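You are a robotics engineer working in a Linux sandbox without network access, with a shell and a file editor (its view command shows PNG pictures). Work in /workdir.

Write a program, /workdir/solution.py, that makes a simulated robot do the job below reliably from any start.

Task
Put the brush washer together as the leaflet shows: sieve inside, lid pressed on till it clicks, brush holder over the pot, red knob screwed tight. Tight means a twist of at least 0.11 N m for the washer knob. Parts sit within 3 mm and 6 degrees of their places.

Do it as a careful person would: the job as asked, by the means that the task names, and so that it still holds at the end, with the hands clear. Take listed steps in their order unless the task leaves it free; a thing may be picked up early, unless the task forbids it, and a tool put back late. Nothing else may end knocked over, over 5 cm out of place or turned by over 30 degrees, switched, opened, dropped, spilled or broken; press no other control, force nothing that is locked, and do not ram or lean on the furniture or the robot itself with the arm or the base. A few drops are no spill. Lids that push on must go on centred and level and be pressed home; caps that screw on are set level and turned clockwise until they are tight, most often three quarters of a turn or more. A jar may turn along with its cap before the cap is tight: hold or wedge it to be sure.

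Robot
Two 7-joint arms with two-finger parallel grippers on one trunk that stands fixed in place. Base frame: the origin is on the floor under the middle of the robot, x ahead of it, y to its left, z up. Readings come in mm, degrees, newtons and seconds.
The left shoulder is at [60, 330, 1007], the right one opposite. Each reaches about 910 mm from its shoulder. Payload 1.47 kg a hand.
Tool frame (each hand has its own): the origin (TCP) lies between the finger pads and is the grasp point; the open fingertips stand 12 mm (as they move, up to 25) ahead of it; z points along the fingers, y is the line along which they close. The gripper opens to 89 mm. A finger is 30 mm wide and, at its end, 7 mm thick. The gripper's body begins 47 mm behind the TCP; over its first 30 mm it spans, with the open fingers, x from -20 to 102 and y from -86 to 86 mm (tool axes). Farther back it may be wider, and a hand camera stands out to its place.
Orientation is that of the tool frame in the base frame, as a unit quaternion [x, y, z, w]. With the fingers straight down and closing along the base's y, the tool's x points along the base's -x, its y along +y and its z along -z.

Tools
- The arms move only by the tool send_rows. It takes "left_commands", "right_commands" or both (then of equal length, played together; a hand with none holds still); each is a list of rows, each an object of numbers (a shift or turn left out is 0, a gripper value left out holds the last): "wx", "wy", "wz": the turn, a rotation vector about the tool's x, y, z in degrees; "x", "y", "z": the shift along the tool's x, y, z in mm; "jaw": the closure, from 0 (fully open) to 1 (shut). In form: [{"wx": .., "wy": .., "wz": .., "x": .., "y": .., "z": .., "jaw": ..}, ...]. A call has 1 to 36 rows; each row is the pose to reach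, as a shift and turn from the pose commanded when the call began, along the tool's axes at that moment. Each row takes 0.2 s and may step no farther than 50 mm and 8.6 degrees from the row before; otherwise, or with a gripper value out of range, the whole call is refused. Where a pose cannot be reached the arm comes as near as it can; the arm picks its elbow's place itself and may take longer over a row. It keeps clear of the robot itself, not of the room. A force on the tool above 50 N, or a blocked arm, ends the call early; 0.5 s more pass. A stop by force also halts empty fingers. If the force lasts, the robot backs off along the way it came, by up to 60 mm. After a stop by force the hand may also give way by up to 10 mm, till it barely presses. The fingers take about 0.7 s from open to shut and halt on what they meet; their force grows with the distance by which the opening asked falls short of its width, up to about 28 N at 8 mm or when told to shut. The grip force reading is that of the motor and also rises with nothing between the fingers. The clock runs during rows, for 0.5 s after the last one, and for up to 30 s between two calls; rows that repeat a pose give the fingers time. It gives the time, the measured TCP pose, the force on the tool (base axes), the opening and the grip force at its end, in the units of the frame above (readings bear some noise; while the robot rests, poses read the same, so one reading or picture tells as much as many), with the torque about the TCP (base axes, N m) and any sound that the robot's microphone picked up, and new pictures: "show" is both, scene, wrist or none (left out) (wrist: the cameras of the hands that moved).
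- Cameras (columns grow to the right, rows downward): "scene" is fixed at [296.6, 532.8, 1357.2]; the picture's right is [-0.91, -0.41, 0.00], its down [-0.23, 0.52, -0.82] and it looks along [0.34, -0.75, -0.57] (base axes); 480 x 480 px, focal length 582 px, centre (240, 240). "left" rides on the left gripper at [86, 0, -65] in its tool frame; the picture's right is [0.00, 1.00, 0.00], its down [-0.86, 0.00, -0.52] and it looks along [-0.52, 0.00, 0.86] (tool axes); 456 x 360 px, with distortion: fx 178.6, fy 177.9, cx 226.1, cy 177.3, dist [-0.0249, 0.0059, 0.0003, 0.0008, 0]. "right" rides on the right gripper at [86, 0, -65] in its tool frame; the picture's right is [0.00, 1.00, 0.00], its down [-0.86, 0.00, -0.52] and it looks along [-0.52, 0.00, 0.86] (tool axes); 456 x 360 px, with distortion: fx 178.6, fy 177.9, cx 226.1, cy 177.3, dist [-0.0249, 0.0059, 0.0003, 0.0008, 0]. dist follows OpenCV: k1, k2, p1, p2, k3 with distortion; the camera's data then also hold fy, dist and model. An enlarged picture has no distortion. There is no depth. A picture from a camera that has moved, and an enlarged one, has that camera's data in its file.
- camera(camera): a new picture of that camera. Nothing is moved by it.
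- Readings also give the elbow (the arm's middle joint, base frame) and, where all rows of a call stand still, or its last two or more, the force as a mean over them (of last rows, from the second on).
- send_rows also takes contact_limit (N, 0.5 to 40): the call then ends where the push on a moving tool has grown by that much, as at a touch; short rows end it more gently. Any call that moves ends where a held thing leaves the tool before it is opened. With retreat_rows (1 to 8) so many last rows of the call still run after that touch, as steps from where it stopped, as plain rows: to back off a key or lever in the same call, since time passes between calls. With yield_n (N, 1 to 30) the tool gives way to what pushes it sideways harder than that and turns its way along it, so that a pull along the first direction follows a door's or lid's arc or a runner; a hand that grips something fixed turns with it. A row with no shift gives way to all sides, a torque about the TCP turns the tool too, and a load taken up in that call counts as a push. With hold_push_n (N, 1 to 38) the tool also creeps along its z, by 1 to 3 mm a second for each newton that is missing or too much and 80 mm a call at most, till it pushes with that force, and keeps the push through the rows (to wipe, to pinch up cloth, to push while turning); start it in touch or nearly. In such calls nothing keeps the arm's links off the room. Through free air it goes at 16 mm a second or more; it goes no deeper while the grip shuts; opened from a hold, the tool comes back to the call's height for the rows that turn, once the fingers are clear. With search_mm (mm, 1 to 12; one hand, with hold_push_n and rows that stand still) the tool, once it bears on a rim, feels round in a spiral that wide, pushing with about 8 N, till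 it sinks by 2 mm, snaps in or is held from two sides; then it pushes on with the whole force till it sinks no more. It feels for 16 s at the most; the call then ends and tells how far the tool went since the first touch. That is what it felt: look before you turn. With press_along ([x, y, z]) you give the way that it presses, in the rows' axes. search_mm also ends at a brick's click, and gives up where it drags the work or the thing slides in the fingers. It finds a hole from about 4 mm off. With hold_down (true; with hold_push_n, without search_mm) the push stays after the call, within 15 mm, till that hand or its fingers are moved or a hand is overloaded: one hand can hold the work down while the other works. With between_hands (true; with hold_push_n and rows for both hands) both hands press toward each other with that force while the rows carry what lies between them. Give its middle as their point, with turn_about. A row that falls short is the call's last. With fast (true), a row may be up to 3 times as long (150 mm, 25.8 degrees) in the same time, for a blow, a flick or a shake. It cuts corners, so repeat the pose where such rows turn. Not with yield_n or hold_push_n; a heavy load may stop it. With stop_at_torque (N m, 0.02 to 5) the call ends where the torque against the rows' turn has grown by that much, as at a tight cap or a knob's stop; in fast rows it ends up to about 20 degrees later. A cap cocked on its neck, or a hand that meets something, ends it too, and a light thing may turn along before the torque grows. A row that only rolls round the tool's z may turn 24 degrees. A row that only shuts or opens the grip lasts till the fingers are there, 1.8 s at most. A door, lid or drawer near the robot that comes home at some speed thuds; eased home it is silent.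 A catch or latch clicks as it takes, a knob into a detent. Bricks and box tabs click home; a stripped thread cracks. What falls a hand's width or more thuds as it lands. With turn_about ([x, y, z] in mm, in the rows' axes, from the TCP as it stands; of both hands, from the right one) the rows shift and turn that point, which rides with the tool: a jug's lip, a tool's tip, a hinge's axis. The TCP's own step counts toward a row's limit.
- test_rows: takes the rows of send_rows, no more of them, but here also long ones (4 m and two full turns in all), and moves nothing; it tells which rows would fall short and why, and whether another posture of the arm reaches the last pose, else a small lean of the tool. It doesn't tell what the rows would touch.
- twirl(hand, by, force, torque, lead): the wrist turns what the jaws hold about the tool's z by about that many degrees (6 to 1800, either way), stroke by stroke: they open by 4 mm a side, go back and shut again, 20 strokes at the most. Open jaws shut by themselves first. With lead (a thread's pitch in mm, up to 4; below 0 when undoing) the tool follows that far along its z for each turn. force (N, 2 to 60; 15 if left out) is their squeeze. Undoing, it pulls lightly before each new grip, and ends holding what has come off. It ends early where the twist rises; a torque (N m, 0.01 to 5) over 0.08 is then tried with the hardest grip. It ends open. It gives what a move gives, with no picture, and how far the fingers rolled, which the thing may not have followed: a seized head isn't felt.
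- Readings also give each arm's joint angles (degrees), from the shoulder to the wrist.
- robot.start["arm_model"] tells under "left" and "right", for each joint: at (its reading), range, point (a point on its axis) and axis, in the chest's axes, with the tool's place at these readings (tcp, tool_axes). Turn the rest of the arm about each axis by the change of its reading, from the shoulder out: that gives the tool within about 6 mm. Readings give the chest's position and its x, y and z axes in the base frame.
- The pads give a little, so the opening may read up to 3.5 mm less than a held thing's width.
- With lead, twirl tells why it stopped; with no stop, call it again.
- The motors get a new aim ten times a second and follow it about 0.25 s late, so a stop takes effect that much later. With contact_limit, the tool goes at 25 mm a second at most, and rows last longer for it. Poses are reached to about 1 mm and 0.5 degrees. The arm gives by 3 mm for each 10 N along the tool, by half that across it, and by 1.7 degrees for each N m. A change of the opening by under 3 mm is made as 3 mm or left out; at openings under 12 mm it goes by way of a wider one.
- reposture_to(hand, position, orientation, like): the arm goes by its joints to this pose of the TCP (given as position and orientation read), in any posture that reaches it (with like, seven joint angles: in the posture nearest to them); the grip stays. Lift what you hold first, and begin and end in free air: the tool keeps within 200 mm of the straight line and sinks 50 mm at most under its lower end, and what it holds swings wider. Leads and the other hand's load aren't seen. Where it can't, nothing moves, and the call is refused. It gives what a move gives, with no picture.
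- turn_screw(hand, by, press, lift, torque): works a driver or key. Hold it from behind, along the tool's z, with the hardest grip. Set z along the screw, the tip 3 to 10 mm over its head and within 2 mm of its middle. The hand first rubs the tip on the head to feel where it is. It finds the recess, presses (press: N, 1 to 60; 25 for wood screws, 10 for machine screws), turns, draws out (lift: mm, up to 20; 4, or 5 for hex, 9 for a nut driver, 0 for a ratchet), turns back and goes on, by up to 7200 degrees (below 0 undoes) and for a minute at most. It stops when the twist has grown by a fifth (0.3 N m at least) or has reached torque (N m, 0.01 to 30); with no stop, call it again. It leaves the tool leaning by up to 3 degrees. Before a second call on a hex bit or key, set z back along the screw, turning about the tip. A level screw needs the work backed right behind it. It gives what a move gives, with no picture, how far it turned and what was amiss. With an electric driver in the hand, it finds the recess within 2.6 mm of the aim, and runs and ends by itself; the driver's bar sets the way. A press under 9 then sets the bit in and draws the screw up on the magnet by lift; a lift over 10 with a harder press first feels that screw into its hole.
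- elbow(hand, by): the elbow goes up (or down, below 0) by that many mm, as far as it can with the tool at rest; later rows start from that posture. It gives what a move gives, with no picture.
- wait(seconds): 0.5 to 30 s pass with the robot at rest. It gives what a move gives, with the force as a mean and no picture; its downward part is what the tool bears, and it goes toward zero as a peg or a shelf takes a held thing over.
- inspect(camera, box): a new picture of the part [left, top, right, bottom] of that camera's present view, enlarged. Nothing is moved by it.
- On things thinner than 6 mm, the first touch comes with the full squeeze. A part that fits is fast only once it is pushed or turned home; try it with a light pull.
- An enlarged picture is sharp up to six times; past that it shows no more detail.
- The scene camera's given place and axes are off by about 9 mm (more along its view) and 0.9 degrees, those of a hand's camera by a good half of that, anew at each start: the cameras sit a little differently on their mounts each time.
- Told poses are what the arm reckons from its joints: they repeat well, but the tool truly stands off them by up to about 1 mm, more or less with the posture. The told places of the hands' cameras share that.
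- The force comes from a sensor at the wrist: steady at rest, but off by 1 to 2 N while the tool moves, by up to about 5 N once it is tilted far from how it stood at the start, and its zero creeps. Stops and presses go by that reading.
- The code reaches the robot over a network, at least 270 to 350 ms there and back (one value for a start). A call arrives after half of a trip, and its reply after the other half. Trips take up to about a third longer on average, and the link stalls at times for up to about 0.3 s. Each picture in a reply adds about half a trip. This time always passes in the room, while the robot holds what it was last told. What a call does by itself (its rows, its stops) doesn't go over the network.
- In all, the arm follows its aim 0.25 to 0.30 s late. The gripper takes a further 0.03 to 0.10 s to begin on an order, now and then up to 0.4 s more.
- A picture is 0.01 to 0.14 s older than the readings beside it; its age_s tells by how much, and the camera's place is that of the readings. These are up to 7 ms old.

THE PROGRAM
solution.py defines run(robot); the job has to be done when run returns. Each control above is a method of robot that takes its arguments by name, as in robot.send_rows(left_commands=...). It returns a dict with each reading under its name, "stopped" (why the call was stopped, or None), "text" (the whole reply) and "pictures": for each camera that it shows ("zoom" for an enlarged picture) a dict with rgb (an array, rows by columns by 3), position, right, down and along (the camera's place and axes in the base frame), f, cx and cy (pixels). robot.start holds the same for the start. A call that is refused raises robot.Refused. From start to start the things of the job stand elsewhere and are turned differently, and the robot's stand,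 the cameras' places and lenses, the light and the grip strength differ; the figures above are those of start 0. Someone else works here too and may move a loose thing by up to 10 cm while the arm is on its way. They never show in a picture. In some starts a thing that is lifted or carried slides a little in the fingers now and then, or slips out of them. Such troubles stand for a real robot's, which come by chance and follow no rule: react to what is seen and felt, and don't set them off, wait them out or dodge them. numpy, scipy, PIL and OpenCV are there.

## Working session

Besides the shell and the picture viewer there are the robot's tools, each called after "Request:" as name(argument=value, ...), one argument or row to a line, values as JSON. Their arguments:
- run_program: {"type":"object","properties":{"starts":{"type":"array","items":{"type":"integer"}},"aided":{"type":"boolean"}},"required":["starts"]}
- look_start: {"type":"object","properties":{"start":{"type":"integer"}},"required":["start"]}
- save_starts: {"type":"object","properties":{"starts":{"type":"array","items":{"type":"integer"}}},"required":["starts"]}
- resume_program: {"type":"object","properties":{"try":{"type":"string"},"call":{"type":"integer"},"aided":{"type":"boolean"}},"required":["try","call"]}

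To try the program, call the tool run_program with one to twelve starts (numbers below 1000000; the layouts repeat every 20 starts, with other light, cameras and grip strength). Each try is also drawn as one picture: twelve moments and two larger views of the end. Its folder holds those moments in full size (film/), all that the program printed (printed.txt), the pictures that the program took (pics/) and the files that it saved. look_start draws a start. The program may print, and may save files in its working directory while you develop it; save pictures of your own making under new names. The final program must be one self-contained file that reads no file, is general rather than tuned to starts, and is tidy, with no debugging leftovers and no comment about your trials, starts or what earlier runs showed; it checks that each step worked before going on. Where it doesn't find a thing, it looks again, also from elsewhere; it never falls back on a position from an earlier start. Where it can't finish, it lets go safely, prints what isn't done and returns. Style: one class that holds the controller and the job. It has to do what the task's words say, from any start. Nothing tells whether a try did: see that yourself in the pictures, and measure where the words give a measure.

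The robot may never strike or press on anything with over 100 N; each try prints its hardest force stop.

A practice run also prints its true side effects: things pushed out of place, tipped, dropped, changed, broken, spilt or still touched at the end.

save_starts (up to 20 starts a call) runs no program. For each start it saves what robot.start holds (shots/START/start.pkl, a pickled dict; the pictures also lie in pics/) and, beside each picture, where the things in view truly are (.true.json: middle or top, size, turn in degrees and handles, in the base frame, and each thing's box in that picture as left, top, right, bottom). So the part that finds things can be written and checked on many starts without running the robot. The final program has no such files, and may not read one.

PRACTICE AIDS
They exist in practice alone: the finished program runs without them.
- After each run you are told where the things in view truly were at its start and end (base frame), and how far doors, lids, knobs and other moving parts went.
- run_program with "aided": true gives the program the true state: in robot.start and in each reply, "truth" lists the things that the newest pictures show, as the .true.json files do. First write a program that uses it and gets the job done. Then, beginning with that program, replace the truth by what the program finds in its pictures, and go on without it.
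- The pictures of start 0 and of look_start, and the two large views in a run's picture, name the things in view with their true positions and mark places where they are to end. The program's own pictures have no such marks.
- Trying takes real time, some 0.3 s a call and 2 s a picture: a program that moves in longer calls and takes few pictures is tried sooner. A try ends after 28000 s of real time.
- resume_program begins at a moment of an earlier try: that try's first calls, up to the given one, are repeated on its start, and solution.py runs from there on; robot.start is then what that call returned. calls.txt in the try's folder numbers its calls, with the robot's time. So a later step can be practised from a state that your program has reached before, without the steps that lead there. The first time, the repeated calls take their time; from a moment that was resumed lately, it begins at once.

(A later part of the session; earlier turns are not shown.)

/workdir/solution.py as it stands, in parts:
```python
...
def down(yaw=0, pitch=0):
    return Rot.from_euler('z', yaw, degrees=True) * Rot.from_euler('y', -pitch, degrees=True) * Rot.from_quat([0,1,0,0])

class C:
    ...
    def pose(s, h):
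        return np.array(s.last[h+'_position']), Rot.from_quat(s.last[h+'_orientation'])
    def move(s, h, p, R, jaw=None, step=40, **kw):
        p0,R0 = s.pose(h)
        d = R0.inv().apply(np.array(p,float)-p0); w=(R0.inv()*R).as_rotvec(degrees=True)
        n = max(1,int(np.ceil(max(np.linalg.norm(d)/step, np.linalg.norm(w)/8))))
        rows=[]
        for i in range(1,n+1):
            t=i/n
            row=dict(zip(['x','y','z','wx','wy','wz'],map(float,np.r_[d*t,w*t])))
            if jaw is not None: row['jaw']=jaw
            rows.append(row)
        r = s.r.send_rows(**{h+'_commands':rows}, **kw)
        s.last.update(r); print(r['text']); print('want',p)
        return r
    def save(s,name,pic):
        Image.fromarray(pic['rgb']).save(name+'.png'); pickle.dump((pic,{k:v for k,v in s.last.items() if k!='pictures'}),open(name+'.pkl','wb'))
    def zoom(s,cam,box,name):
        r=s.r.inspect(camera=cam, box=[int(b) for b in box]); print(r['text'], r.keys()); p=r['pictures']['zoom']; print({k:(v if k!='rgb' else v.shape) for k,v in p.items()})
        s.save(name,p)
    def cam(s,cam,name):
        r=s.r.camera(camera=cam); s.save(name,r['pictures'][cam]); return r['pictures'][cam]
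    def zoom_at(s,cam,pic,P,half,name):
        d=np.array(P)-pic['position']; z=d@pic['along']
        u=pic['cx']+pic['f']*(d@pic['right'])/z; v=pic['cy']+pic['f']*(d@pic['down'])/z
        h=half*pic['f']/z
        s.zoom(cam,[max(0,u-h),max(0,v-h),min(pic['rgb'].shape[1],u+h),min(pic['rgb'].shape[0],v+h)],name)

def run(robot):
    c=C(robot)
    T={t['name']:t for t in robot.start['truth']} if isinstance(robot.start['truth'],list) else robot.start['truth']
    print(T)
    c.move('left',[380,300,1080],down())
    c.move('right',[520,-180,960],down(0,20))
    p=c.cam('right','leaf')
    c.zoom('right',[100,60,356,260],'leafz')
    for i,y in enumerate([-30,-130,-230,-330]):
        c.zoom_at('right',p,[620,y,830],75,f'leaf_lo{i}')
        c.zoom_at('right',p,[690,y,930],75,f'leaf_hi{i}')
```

Request:
run_program(
  starts=[1],
  aided=true,
)

```text
start 1: the program ran to its end; ended at 10 s after 12 calls; force stops 0; side effects: none; picture: runs/003_start1/film.png
truly, at the start (base frame, mm): brush washer pot middle [458.0, -201.0, 789.0], turned 3.0 degrees; washer sieve middle [459.0, 77.0, 800.0], turned -87.0 degrees; washer post middle [457.0, 165.0, 839.0], turned -87.0 degrees; brush holder middle [339.0, 154.0, 762.0], turned -78.0 degrees; splash lid middle [391.0, -31.0, 770.0], turned -87.0 degrees; washer knob middle [387.0, 214.0, 760.0], turned -169.0 degrees; brush washer leaflet middle [664.0, -180.0, 883.0], turned -95.0 degrees; washer parts board middle [421.0, 63.0, 765.0], turned -87.0 degrees; wide 26 mm flat paintbrush middle [594.0, 180.0, 756.0], turned 87.0 degrees; 6 mm round paintbrush middle [643.0, 205.0, 754.0], turned 89.0 degrees
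truly, at the end (base frame, mm): brush washer pot middle [458.0, -201.0, 789.0], turned 3.0 degrees; washer sieve middle [459.0, 77.0, 800.0], turned -87.0 degrees; washer post middle [457.0, 165.0, 839.0], turned -87.0 degrees; brush holder middle [339.0, 154.0, 762.0], turned -78.0 degrees; splash lid middle [391.0, -31.0, 770.0], turned -87.0 degrees; washer knob middle [387.0, 214.0, 760.0], turned -169.0 degrees; brush washer leaflet middle [664.0, -180.0, 883.0], turned -95.0 degrees; washer parts board middle [421.0, 63.0, 765.0], turned -87.0 degrees; water mister trigger middle [820.0, 10.0, 930.0], turned to -0.0 degrees (shut 0.0, open 20.0); water mister middle [820.0, -20.0, 862.0], turned -90.0 degrees; wide 26 mm flat paintbrush middle [594.0, 180.0, 756.0], turned 87.0 degrees; 6 mm round paintbrush middle [643.0, 205.0, 754.0], turned 89.0 degrees; plastic cup middle [734.0, 139.0, 786.0], turned -120.0 degrees; pencil middle [663.0, 371.0, 753.0], turned -22.0 degrees
truly, parts that move: water mister trigger turns from 0 (shut) to 20 (open) degrees: -0 at the start, -0 to -0 on the way, -0 at the end
.019, 'rgb': (360, 456, 3)}
3.45 times; it has an f, cx and cy of its own dict_keys(['stopped', 'text', '3.45 times; it has an f, cx and cy of its own', 'truth', 'pictures'])
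{'position': array([ 417.2, -181. ,  990.4]), 'right': array([ 0.002 ,  1.    , -0.0011]), 'down': array([ 6.274e-01, -4.000e-04,  7.787e-01]), 'along': array([ 0.7787, -0.0023, -0.6274]), 'f': 617.0, 'cx': 106.4, 'cy': 175.6, 'age_s': 0.021, 'rgb': (360, 456, 3)}
3.28 times; it has an f, cx and cy of its own dict_keys(['stopped', 'text', '3.28 times; it has an f, cx and cy of its own', 'truth', 'pictures'])
{'position': array([ 417.2, -181. ,  990.4]), 'right': array([ 0.0019,  1.    , -0.0011]), 'down': array([ 6.274e-01, -4.000e-04,  7.787e-01]), 'along': array([ 0.7787, -0.0023, -0.6274]), 'f': 585.3, 'cx': 106.9, 'cy': -114.4, 'age_s': 0.049, 'rgb': (360, 456, 3)}
3.45 times; it has an f, cx and cy of its own dict_keys(['stopped', 'text', '3.45 times; it has an f, cx and cy of its own', 'truth', 'pictures'])
{'position': array([ 417.2, -181. ,  990.4]), 'right': array([ 0.002,  1.   , -0.001]), 'down': array([ 6.274e-01, -5.000e-04,  7.787e-01]), 'along': array([ 0.7787, -0.0023, -0.6274]), 'f': 616.1, 'cx': 346.8, 'cy': 175.6, 'age_s': 0.027, 'rgb': (360, 456, 3)}
3.27 times; it has an f, cx and cy of its own dict_keys(['stopped', 'text', '3.27 times; it has an f, cx and cy of its own', 'truth', 'pictures'])
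{'position': array([ 417.2, -181. ,  990.4]), 'right': array([ 0.002 ,  1.    , -0.0011]), 'down': array([ 6.274e-01, -4.000e-04,  7.787e-01]), 'along': array([ 0.7787, -0.0023, -0.6274]), 'f': 584.3, 'cx': 343.7, 'cy': -114.3, 'age_s': 0.042, 'rgb': (360, 456, 3)}
3.41 times; it has an f, cx and cy of its own dict_keys(['stopped', 'text', '3.41 times; it has an f, cx and cy of its own', 'truth', 'pictures'])
{'position': array([ 417.2, -181. ,  990.4]), 'right': array([ 0.0019,  1.    , -0.0011]), 'down': array([ 6.273e-01, -4.000e-04,  7.787e-01]), 'along': array([ 0.7787, -0.0022, -0.6274]), 'f': 609.7, 'cx': 585.2, 'cy': 175.8, 'age_s': 0.033, 'rgb': (360, 456, 3)}
3.24 times; it has an f, cx and cy of its own dict_keys(['stopped', 'text', '3.24 times; it has an f, cx and cy of its own', 'truth', 'pictures'])
{'position': array([ 417.2, -181. ,  990.4]), 'right': array([ 0.002 ,  1.    , -0.0011]), 'down': array([ 6.274e-01, -5.000e-04,  7.787e-01]), 'along': array([ 0.7787, -0.0023, -0.6274]), 'f': 579.4, 'cx': 581.2, 'cy': -113.6, 'age_s': 0.028, 'rgb': (360, 456, 3)}
```

```bash
cd /workdir; ls runs/003_start1 runs/003_start1/*/; cat runs/003_start1/calls.txt; head -c 5000 runs/003_start1/printed.txt | tail -c 2500; python3 -c "
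from PIL import Image
W=Image.new('RGB',(456*4,360*2))
for i in range(4):
    W.paste(Image.open(f'runs/003_start1/leaf_hi{i}.png').rotate(180),(i*456,0))
    W.paste(Image.open(f'runs/003_start1/leaf_lo{i}.png').rotate(180),(i*456,360))
W.save('v/leaf.png')
"
```

```text
runs/003_start1:
calls.txt
film
film.png
leaf.pkl
leaf.png
leaf_hi0.pkl
leaf_hi0.png
leaf_hi1.pkl
leaf_hi1.png
leaf_hi2.pkl
leaf_hi2.png
leaf_hi3.pkl
leaf_hi3.png
leaf_lo0.pkl
leaf_lo0.png
leaf_lo1.pkl
leaf_lo1.png
leaf_lo2.pkl
leaf_lo2.png
leaf_lo3.pkl
leaf_lo3.png
leafz.pkl
leafz.png
pics
printed.txt
solution.py

runs/003_start1/film/:
00_0s.png
01_0s.png
02_0s.png
03_5s.png
04_5s.png
05_5s.png
06_5s.png
07_5s.png
08_5s.png
09_10s.png
10_10s.png
11_10s.png

runs/003_start1/pics/:
000_left.json
000_left.png
000_right.json
000_right.png
000_scene.json
000_scene.png
003_right.json
003_right.png
004_zoom.json
004_zoom.png
005_zoom.json
005_zoom.png
007_zoom.json
007_zoom.png
008_zoom.json
008_zoom.png
009_zoom.json
009_zoom.png
010_zoom.json
010_zoom.png
011_zoom.json
011_zoom.png
012_zoom.json
012_zoom.png
013_zoom.json
013_zoom.png
1 1.8 s send_rows
2 3.7 s send_rows
3 4.2 s camera
4 4.8 s inspect
5 5.4 s inspect
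6 5.9 s inspect
7 6.6 s inspect
8 7.2 s inspect
9 7.8 s inspect
10 8.3 s inspect
11 8.9 s inspect
12 9.5 s inspect
ation: [0.0, 1.0, 0.0, 0.0]
left_force: [0.3, -0.4, 0.0]
left_moment: [0.06, 0.03, 0.01]
left_finger_gap: 88.9
left_grip_force: 0.1
left_joint angles: [49.7, -37.6, -30.9, 125.8, -18.3, 87.7, -155.0]
left_elbow: [-12.2, 457.0, 1267.0]
right_position: [520.0, -180.1, 960.1]
right_orientation: [0.002, 0.985, -0.001, 0.173]
right_force: [-0.1, -0.5, -0.9]
right_moment: [0.08, -0.09, 0.03]
right_finger_gap: 88.9
right_grip_force: 0.0
right_joint angles: [101.4, -33.7, -72.4, 129.9, -53.8, 54.1, -122.2]
right_elbow: [138.8, -465.7, 1260.0]
right joints allow a turn about the tool's z of: [320.0, -60.0]
chest position: [0.1, -0.1, 1007.1]
chest axes: [[1.0, 0.0, -0.0001], [0.0, 1.0, 0.0], [0.0001, 0.0, 1.0]]
want [520, -180, 960]
1.75 times; it has an f, cx and cy of its own dict_keys(['stopped', 'text', '1.75 times; it has an f, cx and cy of its own', 'truth', 'pictures'])
{'position': array([ 417.2, -181. ,  990.4]), 'right': array([ 0.0019,  1.    , -0.001 ]), 'down': array([ 6.274e-01, -5.000e-04,  7.787e-01]), 'along': array([ 0.7787, -0.0022, -0.6274]), 'f': 312.1, 'cx': 225.0, 'cy': 211.1, 'age_s': 0.05, 'rgb': (360, 456, 3)}
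3.39 times; it has an f, cx and cy of its own dict_keys(['stopped', 'text', '3.39 times; it has an f, cx and cy of its own', 'truth', 'pictures'])
{'position': array([ 417.2, -181. ,  990.4]), 'right': array([ 0.002,  1.   , -0.001]), 'down': array([ 6.274e-01, -5.000e-04,  7.787e-01]), 'along': array([ 0.7787, -0.0023, -0.6274]), 'f': 605.2, 'cx': -130.2, 'cy': 177.4, 'age_s': 0.032, 'rgb': (360, 456, 3)}
3.25 times; it has an f, cx and cy of its own dict_keys(['stopped', 'text', '3.25 times; it has an f, cx and cy of its own', 'truth', 'pictures'])
{'position': array([ 417.2, -181. ,  990.4]), 'right': array([ 0.0019,  1.    , -0.0011]), 'down': array([ 6.273e-01, -4.000e-04,  7.788e-01]), 'along': array([ 0.7788, -0.0023, -0.6273]), 'f': 581.2, 'cx': -127.3, 'cy': -113.7, 'age_s': 0.019, 'rgb': (360, 456, 3)}
3.45 times; it has an f, cx and cy of its own dict_keys(['stopped', 'text', '3.45 times; it has an f, cx and cy of its own', 'truth', 'pictures'])
{'position': array([ 417.2, -181. ,  990.4]), 'right': array([ 0.002 ,  1.    , -0.0011]), 'down': array([ 6.274e-01, -4.000e-04,  7.787e-01]), 'along': array([ 0.7787, -0.0023, -0.6274]), 'f': 617.0, 'cx': 106.4, 'cy': 175.6, 'age_s': 0.021, 'rgb': (360, 456, 3)}
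3.28 times; it has an f, cx and cy of its own dict_keys(['stopped', 'text', '3.28 times; it has an f, cx and cy of its 
```

View /workdir/v/leaf.png

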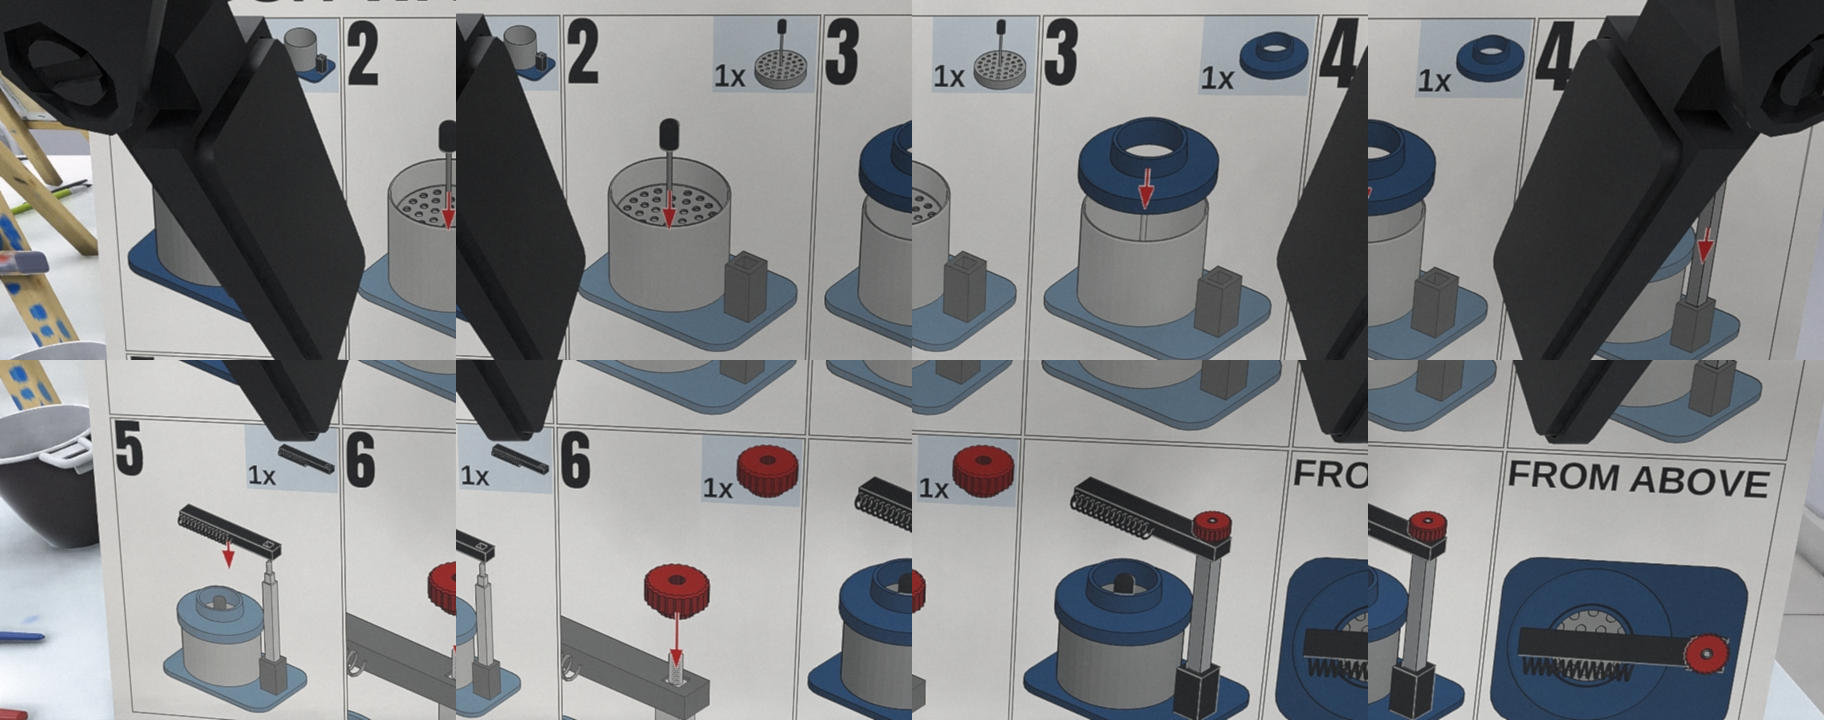

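```bash
cd /workdir; python3 - <<'EOF'
s=open('/workdir/solution.py').read()
s=s[:s.index('def run')]
s=s.replace("; print(r['text'], r.keys())","").replace("; print({k:(v if k!='rgb' else v.shape) for k,v in p.items()})","").replace("print(r['text']); print('want',p)","print(h,'want',np.round(p,1),'got',r[h+'_position'],r['stopped'],r[h+'_joint angles'])")
s+='''
CAM=np.array([86,0,-65.]); ALONG=np.array([-0.515,0,0.857])
def view(c,h,P,yaw,pitch,dist,half,name,up=0):
    R=down(yaw,pitch)
    p=np.array(P,float)-R.apply(CAM+ALONG*dist)+np.array([0,0,up])
    p0,R0=c.pose(h)
    mid=(R0*Rot.from_rotvec((R0.inv()*R).as_rotvec()/2))
    c.move(h,p,R)
    pic=c.cam(h,name+'_w')
    c.zoom_at(h,pic,P,half,name)
'''
open('/workdir/dev_base.py','w').write(s)
s+='''
def run(robot):
    c=C(robot)
    c.move('right',[400,-350,1080],down())
    for i,(yaw,pitch) in enumerate([(0,0),(-60,0),(0,-25),(-30,30)]):
        view(c,'left',[657,140,900],yaw,pitch,230,35,f'post{i}')
        pic=c.cam('left','tmp'); c.zoom_at('left',pic,[657,140,780],45,f'block{i}')
    c.move('left',[560,100,1020],down())
    for i,(yaw,pitch) in enumerate([(0,0),(30,-25),(-10,25)]):
        view(c,'left',[662,52,800],yaw,pitch,260,60,f'sieve{i}')
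    for i,(yaw,pitch) in enumerate([(0,0),(-70,-5),(0,-25)]):
        view(c,'left',[556,93,762],yaw,pitch,260,70,f'holder{i}')
    c.move('left',[380,300,1080],down())
    c.move('right',[500,-150,1000],down())
    for i,(yaw,pitch) in enumerate([(0,0),(40,-25),(0,25)]):
        view(c,'right',[597,-57,770],yaw,pitch,220,55,f'lid{i}')
    for i,(yaw,pitch) in enumerate([(0,0),(40,-25)]):
        view(c,'right',[692,-58,763],yaw,pitch,190,20,f'knob{i}')
    c.move('right',[550,-200,950],down())
    for i,(yaw,pitch) in enumerate([(0,0),(60,0),(0,-25),(0,25)]):
        view(c,'right',[640,-224,790],yaw,pitch,240,80,f'pot{i}')
        pic=c.cam('right','tmp'); c.zoom_at('right',pic,[690,-222,785],30,f'sock{i}')
'''
open('/workdir/solution.py','w').write(s)
EOF
cat > mont.py <<'EOF'
import sys
from PIL import Image, ImageDraw
def mont(out, files, cols=4, rot=True, scale=1.0):
    ims=[Image.open(f).convert('RGB') for f in files]
    if scale!=1: ims=[i.resize((int(i.width*scale),int(i.height*scale)),Image.LANCZOS) for i in ims]
    w=max(i.width for i in ims); h=max(i.height for i in ims)
    W=Image.new('RGB',(w*min(cols,len(ims)),h*((len(ims)+cols-1)//cols)))
    for k,(i,f) in enumerate(zip(ims,files)):
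        if rot: i=i.rotate(180)
        ImageDraw.Draw(i).text((3,3),f.split('/')[-1],fill=(255,0,255))
        W.paste(i,((k%cols)*w,(k//cols)*h))
    W.save(out)
if __name__=='__main__':
    mont(sys.argv[1],sys.argv[3:],int(sys.argv[2]))
EOF
```

```text
(no output)
```

Request:
run_program(
  starts=[0],
)

```text
start 0: the program ran to its end; ended at 88 s after 78 calls; force stops 0; side effects: none; picture: runs/004_start0/film.png
truly, at the start (base frame, mm): brush washer pot middle [640.0, -224.0, 789.0], turned 2.0 degrees; washer sieve middle [662.0, 52.0, 800.0], turned -86.0 degrees; washer post middle [657.0, 140.0, 839.0], turned -86.0 degrees; brush holder middle [556.0, 93.0, 762.0], turned -86.0 degrees; splash lid middle [597.0, -57.0, 770.0], turned -86.0 degrees; washer knob middle [692.0, -58.0, 763.0], turned -86.0 degrees; washer parts board middle [625.0, 37.0, 765.0], turned -86.0 degrees
truly, at the end (base frame, mm): brush washer pot middle [640.0, -224.0, 789.0], turned 2.0 degrees; washer sieve middle [662.0, 52.0, 800.0], turned -86.0 degrees; washer post middle [657.0, 140.0, 839.0], turned -86.0 degrees; brush holder middle [556.0, 93.0, 762.0], turned -86.0 degrees; splash lid middle [597.0, -57.0, 770.0], turned -86.0 degrees; washer knob middle [692.0, -58.0, 763.0], turned -86.0 degrees; brush washer leaflet middle [861.0, -184.0, 883.0], turned -90.0 degrees; washer parts board middle [625.0, 37.0, 765.0], turned -86.0 degrees
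truly, parts that move: water mister trigger turns from 0 (shut) to 20 (open) degrees: -0 at the start, -0 to -0 on the way, -0 at the end
None [33.2, 25.8, -20.3, 73.2, 8.8, 82.6, -166.3]
left want [ 640.8  168.1 1032.1] got [636.4, 160.3, 1030.5] None [-22.5, 74.9, 115.5, 67.1, -85.1, 118.8, -174.9]
left want [ 683.4  140.  1033.4] got [651.6, 152.6, 1031.5] None [0.7, 67.0, 104.3, 27.7, -88.1, 125.5, -176.3]
left want [575.5 187.1 998.2] got [576.7, 187.5, 998.0] None [-56.4, 97.5, 120.9, 123.0, -96.8, 95.0, -147.8]
left want [ 560  100 1020] got [559.4, 101.6, 1019.9] None [-25.7, 76.4, 116.1, 84.6, -77.7, 116.7, -114.9]
left want [614.1  52.  957.8] got [614.0, 51.6, 957.1] None [-14.4, 79.0, 107.9, 71.1, -84.7, 110.5, -120.5]
left want [682.2  63.6 963.3] got [649.5, 57.5, 961.2] None [10.3, 73.4, 101.9, 20.4, -83.1, 116.9, -127.9]
left want [553.6  71.1 922.8] got [554.3, 71.4, 922.3] None [-40.3, 84.6, 106.5, 119.5, -100.6, 93.0, -111.8]
left want [508.1  93.  919.8] got [508.2, 92.9, 920.4] None [-35.4, 84.1, 109.3, 106.9, -78.5, 106.3, -106.3]
left want [544.4 124.9 923.4] got [540.6, 122.2, 922.8] None [-30.7, 88.5, 113.4, 97.9, -84.5, 117.5, -175.3]
left want [579.3  93.  925.3] got [579.5, 93.1, 925.5] None [-8.2, 81.0, 106.0, 50.8, -72.5, 125.1, -127.0]
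left want [ 380  300 1080] got [380.2, 301.6, 1078.0] None [-60.4, 88.0, 142.9, 118.7, -55.9, 132.7, -107.0]
right want [ 500 -150 1000] got [500.3, -151.4, 1000.2] None [113.2, -7.5, -87.8, 111.4, -8.0, 69.1, -151.6]
right want [569.7 -57.  893.5] got [569.4, -57.1, 892.2] None [163.1, -38.9, -121.9, 94.9, -35.5, 66.7, -129.8]
right want [618.  -39.3 893.5] got [597.2, -45.3, 894.6] None [175.2, -70.8, -96.8, 58.1, -64.8, 107.5, -148.1]
right want [520.  -57.  870.4] got [519.3, -57.7, 870.1] None [139.3, -61.7, -88.6, 124.3, -91.0, 72.9, -92.5]
right want [680.2 -58.  860.8] got [680.7, -59.2, 861.7] None [171.0, -73.5, -99.9, 59.0, -71.2, 90.3, -131.3]
right want [715.4 -38.3 856.7] got [684.2, -58.1, 861.6] None [175.2, -79.1, -90.9, 50.6, -79.9, 98.3, -136.9]
right want [ 550 -200  950] got [550.2, -199.1, 949.4] None [130.3, -73.7, -73.6, 104.2, -69.9, 101.3, -121.3]
right want [ 602.4 -224.   930.7] got [602.0, -223.9, 930.4] None [133.3, -75.2, -77.6, 95.3, -73.9, 100.4, -128.4]
right want [ 621.2 -256.6  930.7] got [615.9, -248.4, 930.4] None [136.3, -87.2, -67.4, 92.0, -85.9, 112.3, -175.2]
right want [ 665.4 -224.   933.4] got [655.8, -228.8, 933.5] None [173.8, -75.2, -81.2, 27.8, -83.2, 126.4, -162.5]
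right want [ 546.5 -224.   901.6] got [546.3, -223.7, 901.9] None [115.1, -92.5, -71.8, 133.8, -102.5, 95.1, -114.0]
```

```bash
cd /workdir; R=runs/004_start0; python3 mont.py v/a.png 4 $R/post[0-3].png $R/block[0-3].png $R/sock[0-3].png; python3 mont.py v/b.png 4 $R/sieve[0-2].png $R/knob0.png $R/holder[0-2].png $R/knob1.png $R/lid[0-2].png $R/lid0_w.png $R/pot[0-3].png
```

```text
(no output)
```

View /workdir/v/a.png

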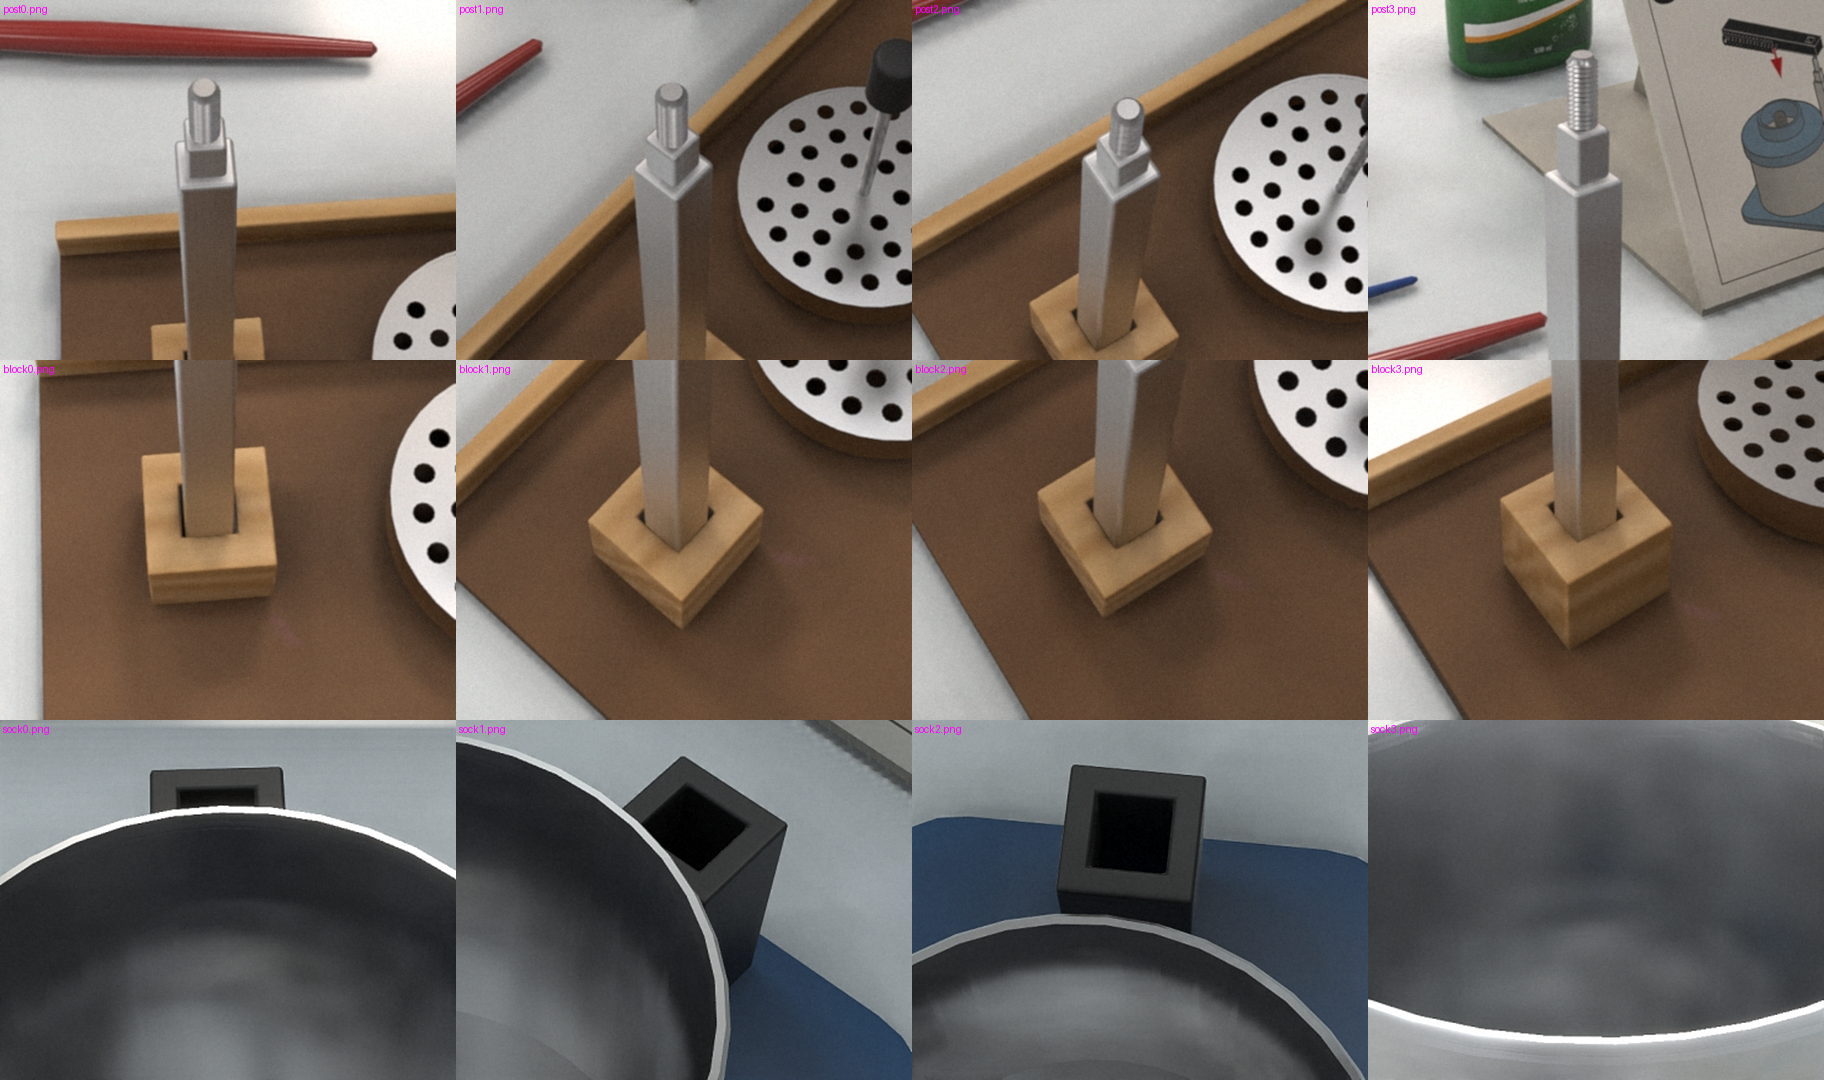

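View /workdir/v/b.png

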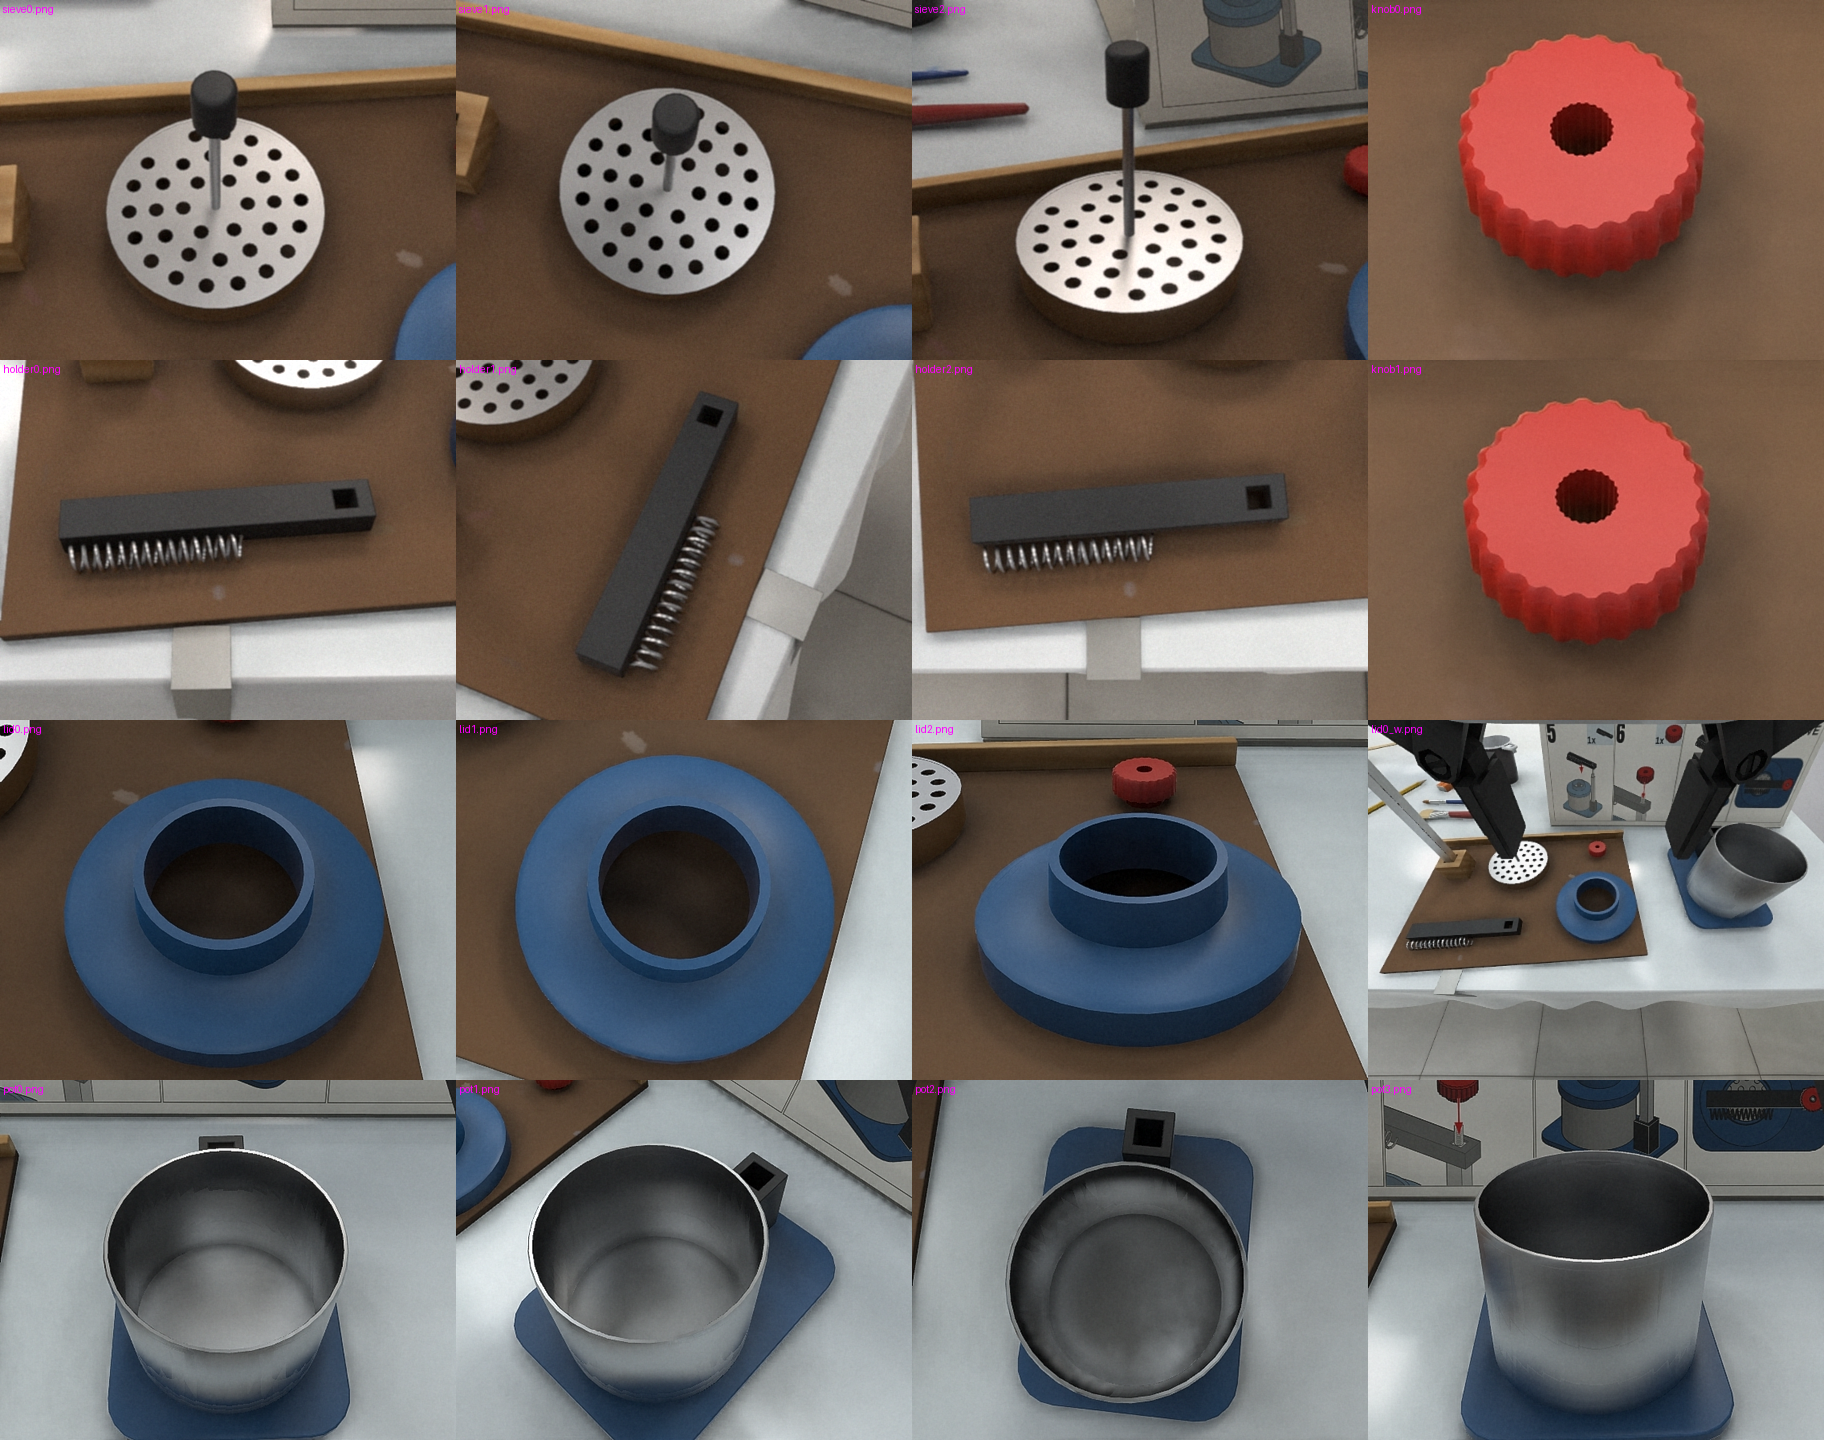

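```bash
cd /workdir; cat > an1.py <<'EOF'
import pickle,glob,numpy as np
from scipy.spatial.transform import Rotation as Rot
np.set_printoptions(precision=2,suppress=True,linewidth=150)
def rel(pic,rd,h):
    R=Rot.from_quat(rd[h+'_orientation']); p=np.array(rd[h+'_position'])
    Rc=np.c_[pic['right'],pic['down'],pic['along']]
    return R.inv().apply(pic['position']-p), (R.inv()*Rot.from_matrix(Rc)).as_euler('xyz',degrees=True)
for s in range(0,6):
    d=pickle.load(open(f'shots/{s}/start.pkl','rb'))
    print(s,*rel(d['pictures']['left'],d,'left'),*rel(d['pictures']['right'],d,'right'))
for n,h in [('post','left'),('sieve','left'),('lid','right'),('pot','right')]:
    for f in sorted(glob.glob(f'runs/004_start0/{n}?.pkl')):
        pic,rd=pickle.load(open(f,'rb')); print(f[-12:],*rel(pic,rd,h),rd[h+'_orientation'])
EOF
python3 an1.py; python3 mont.py v/a.png 4 shots/{0,1,2,3,4,5}/pics/000_left.png shots/{0,1,2,3,4,5}/pics/000_right.png
```

```text
0 [ 87.23   0.77 -64.43] [-31.11   0.04  90.04] [ 86.9  -1.5 -64.2] [-31.11   0.02  90.03]
1 [ 87.6  -0.5 -64.2] [-31.12  -0.09  89.99] [ 85.6  -0.7 -63.9] [-31.08  -0.07  89.99]
2 [ 78.89   0.54 -53.66] [-31.07  -0.12  89.93] [ 87.28   0.98 -63.87] [-31.13  -0.1   89.87]
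3 [ 87.6   -0.08 -64.4 ] [-31.15   0.02  89.87] [ 86.1  -1.5 -64. ] [-31.2    0.02  89.86]
4 [ 87.5    0.42 -64.4 ] [-31.08  -0.05  89.85] [ 86.3  -1.4 -64.3] [-31.11  -0.05  89.89]
5 [ 87.4    0.43 -64.3 ] [-31.18   0.01  89.95] [ 86.   -1.6 -64.4] [-31.17   0.01  89.97]
t0/post0.pkl [ 87.33   0.77 -64.43] [-31.15   0.04  90.05] [-0.001, 1.0, 0.0, -0.001]
t0/post1.pkl [ 87.58  -0.12 -64.26] [-31.11  -0.01  90.05] [0.376, 0.927, 0.001, 0.002]
t0/post2.pkl [ 87.51  -0.22 -64.15] [-31.12  -0.08  89.49] [0.25, 0.965, 0.0, -0.079]
t0/post3.pkl [ 87.72   0.23 -64.65] [-31.04   0.1   90.04] [0.248, 0.933, -0.067, 0.251]
0/sieve0.pkl [ 86.89   1.4  -64.58] [-31.26   0.02  90.  ] [0.0, 1.0, 0.0, -0.003]
0/sieve1.pkl [ 86.38   1.53 -64.16] [-31.26   0.14  90.07] [-0.136, 0.984, -0.031, -0.111]
0/sieve2.pkl [ 87.24   0.91 -64.86] [-31.09   0.07  90.07] [0.085, 0.973, -0.017, 0.215]
rt0/lid0.pkl [ 86.73  -1.13 -64.12] [-31.26   0.13  90.01] [0.0, 1.0, -0.001, -0.001]
rt0/lid1.pkl [ 87.48  -0.98 -63.94] [-31.09   0.03  90.02] [-0.19, 0.974, -0.041, -0.114]
rt0/lid2.pkl [ 86.94  -1.71 -64.34] [-31.12   0.05  89.98] [-0.003, 0.977, 0.0, 0.215]
rt0/pot0.pkl [ 87.05  -1.3  -63.95] [-31.07  -0.01  89.99] [-0.001, 1.0, 0.001, 0.002]
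rt0/pot1.pkl [ 87.51  -0.09 -64.33] [-31.14  -0.02  90.14] [-0.382, 0.924, 0.002, 0.0]
rt0/pot2.pkl [ 86.47  -1.27 -63.78] [-31.06   0.07  89.85] [-0.073, 0.982, -0.002, -0.176]
rt0/pot3.pkl [ 86.54  -1.61 -64.45] [-30.89   0.05  89.94] [0.002, 0.976, 0.001, 0.217]
```

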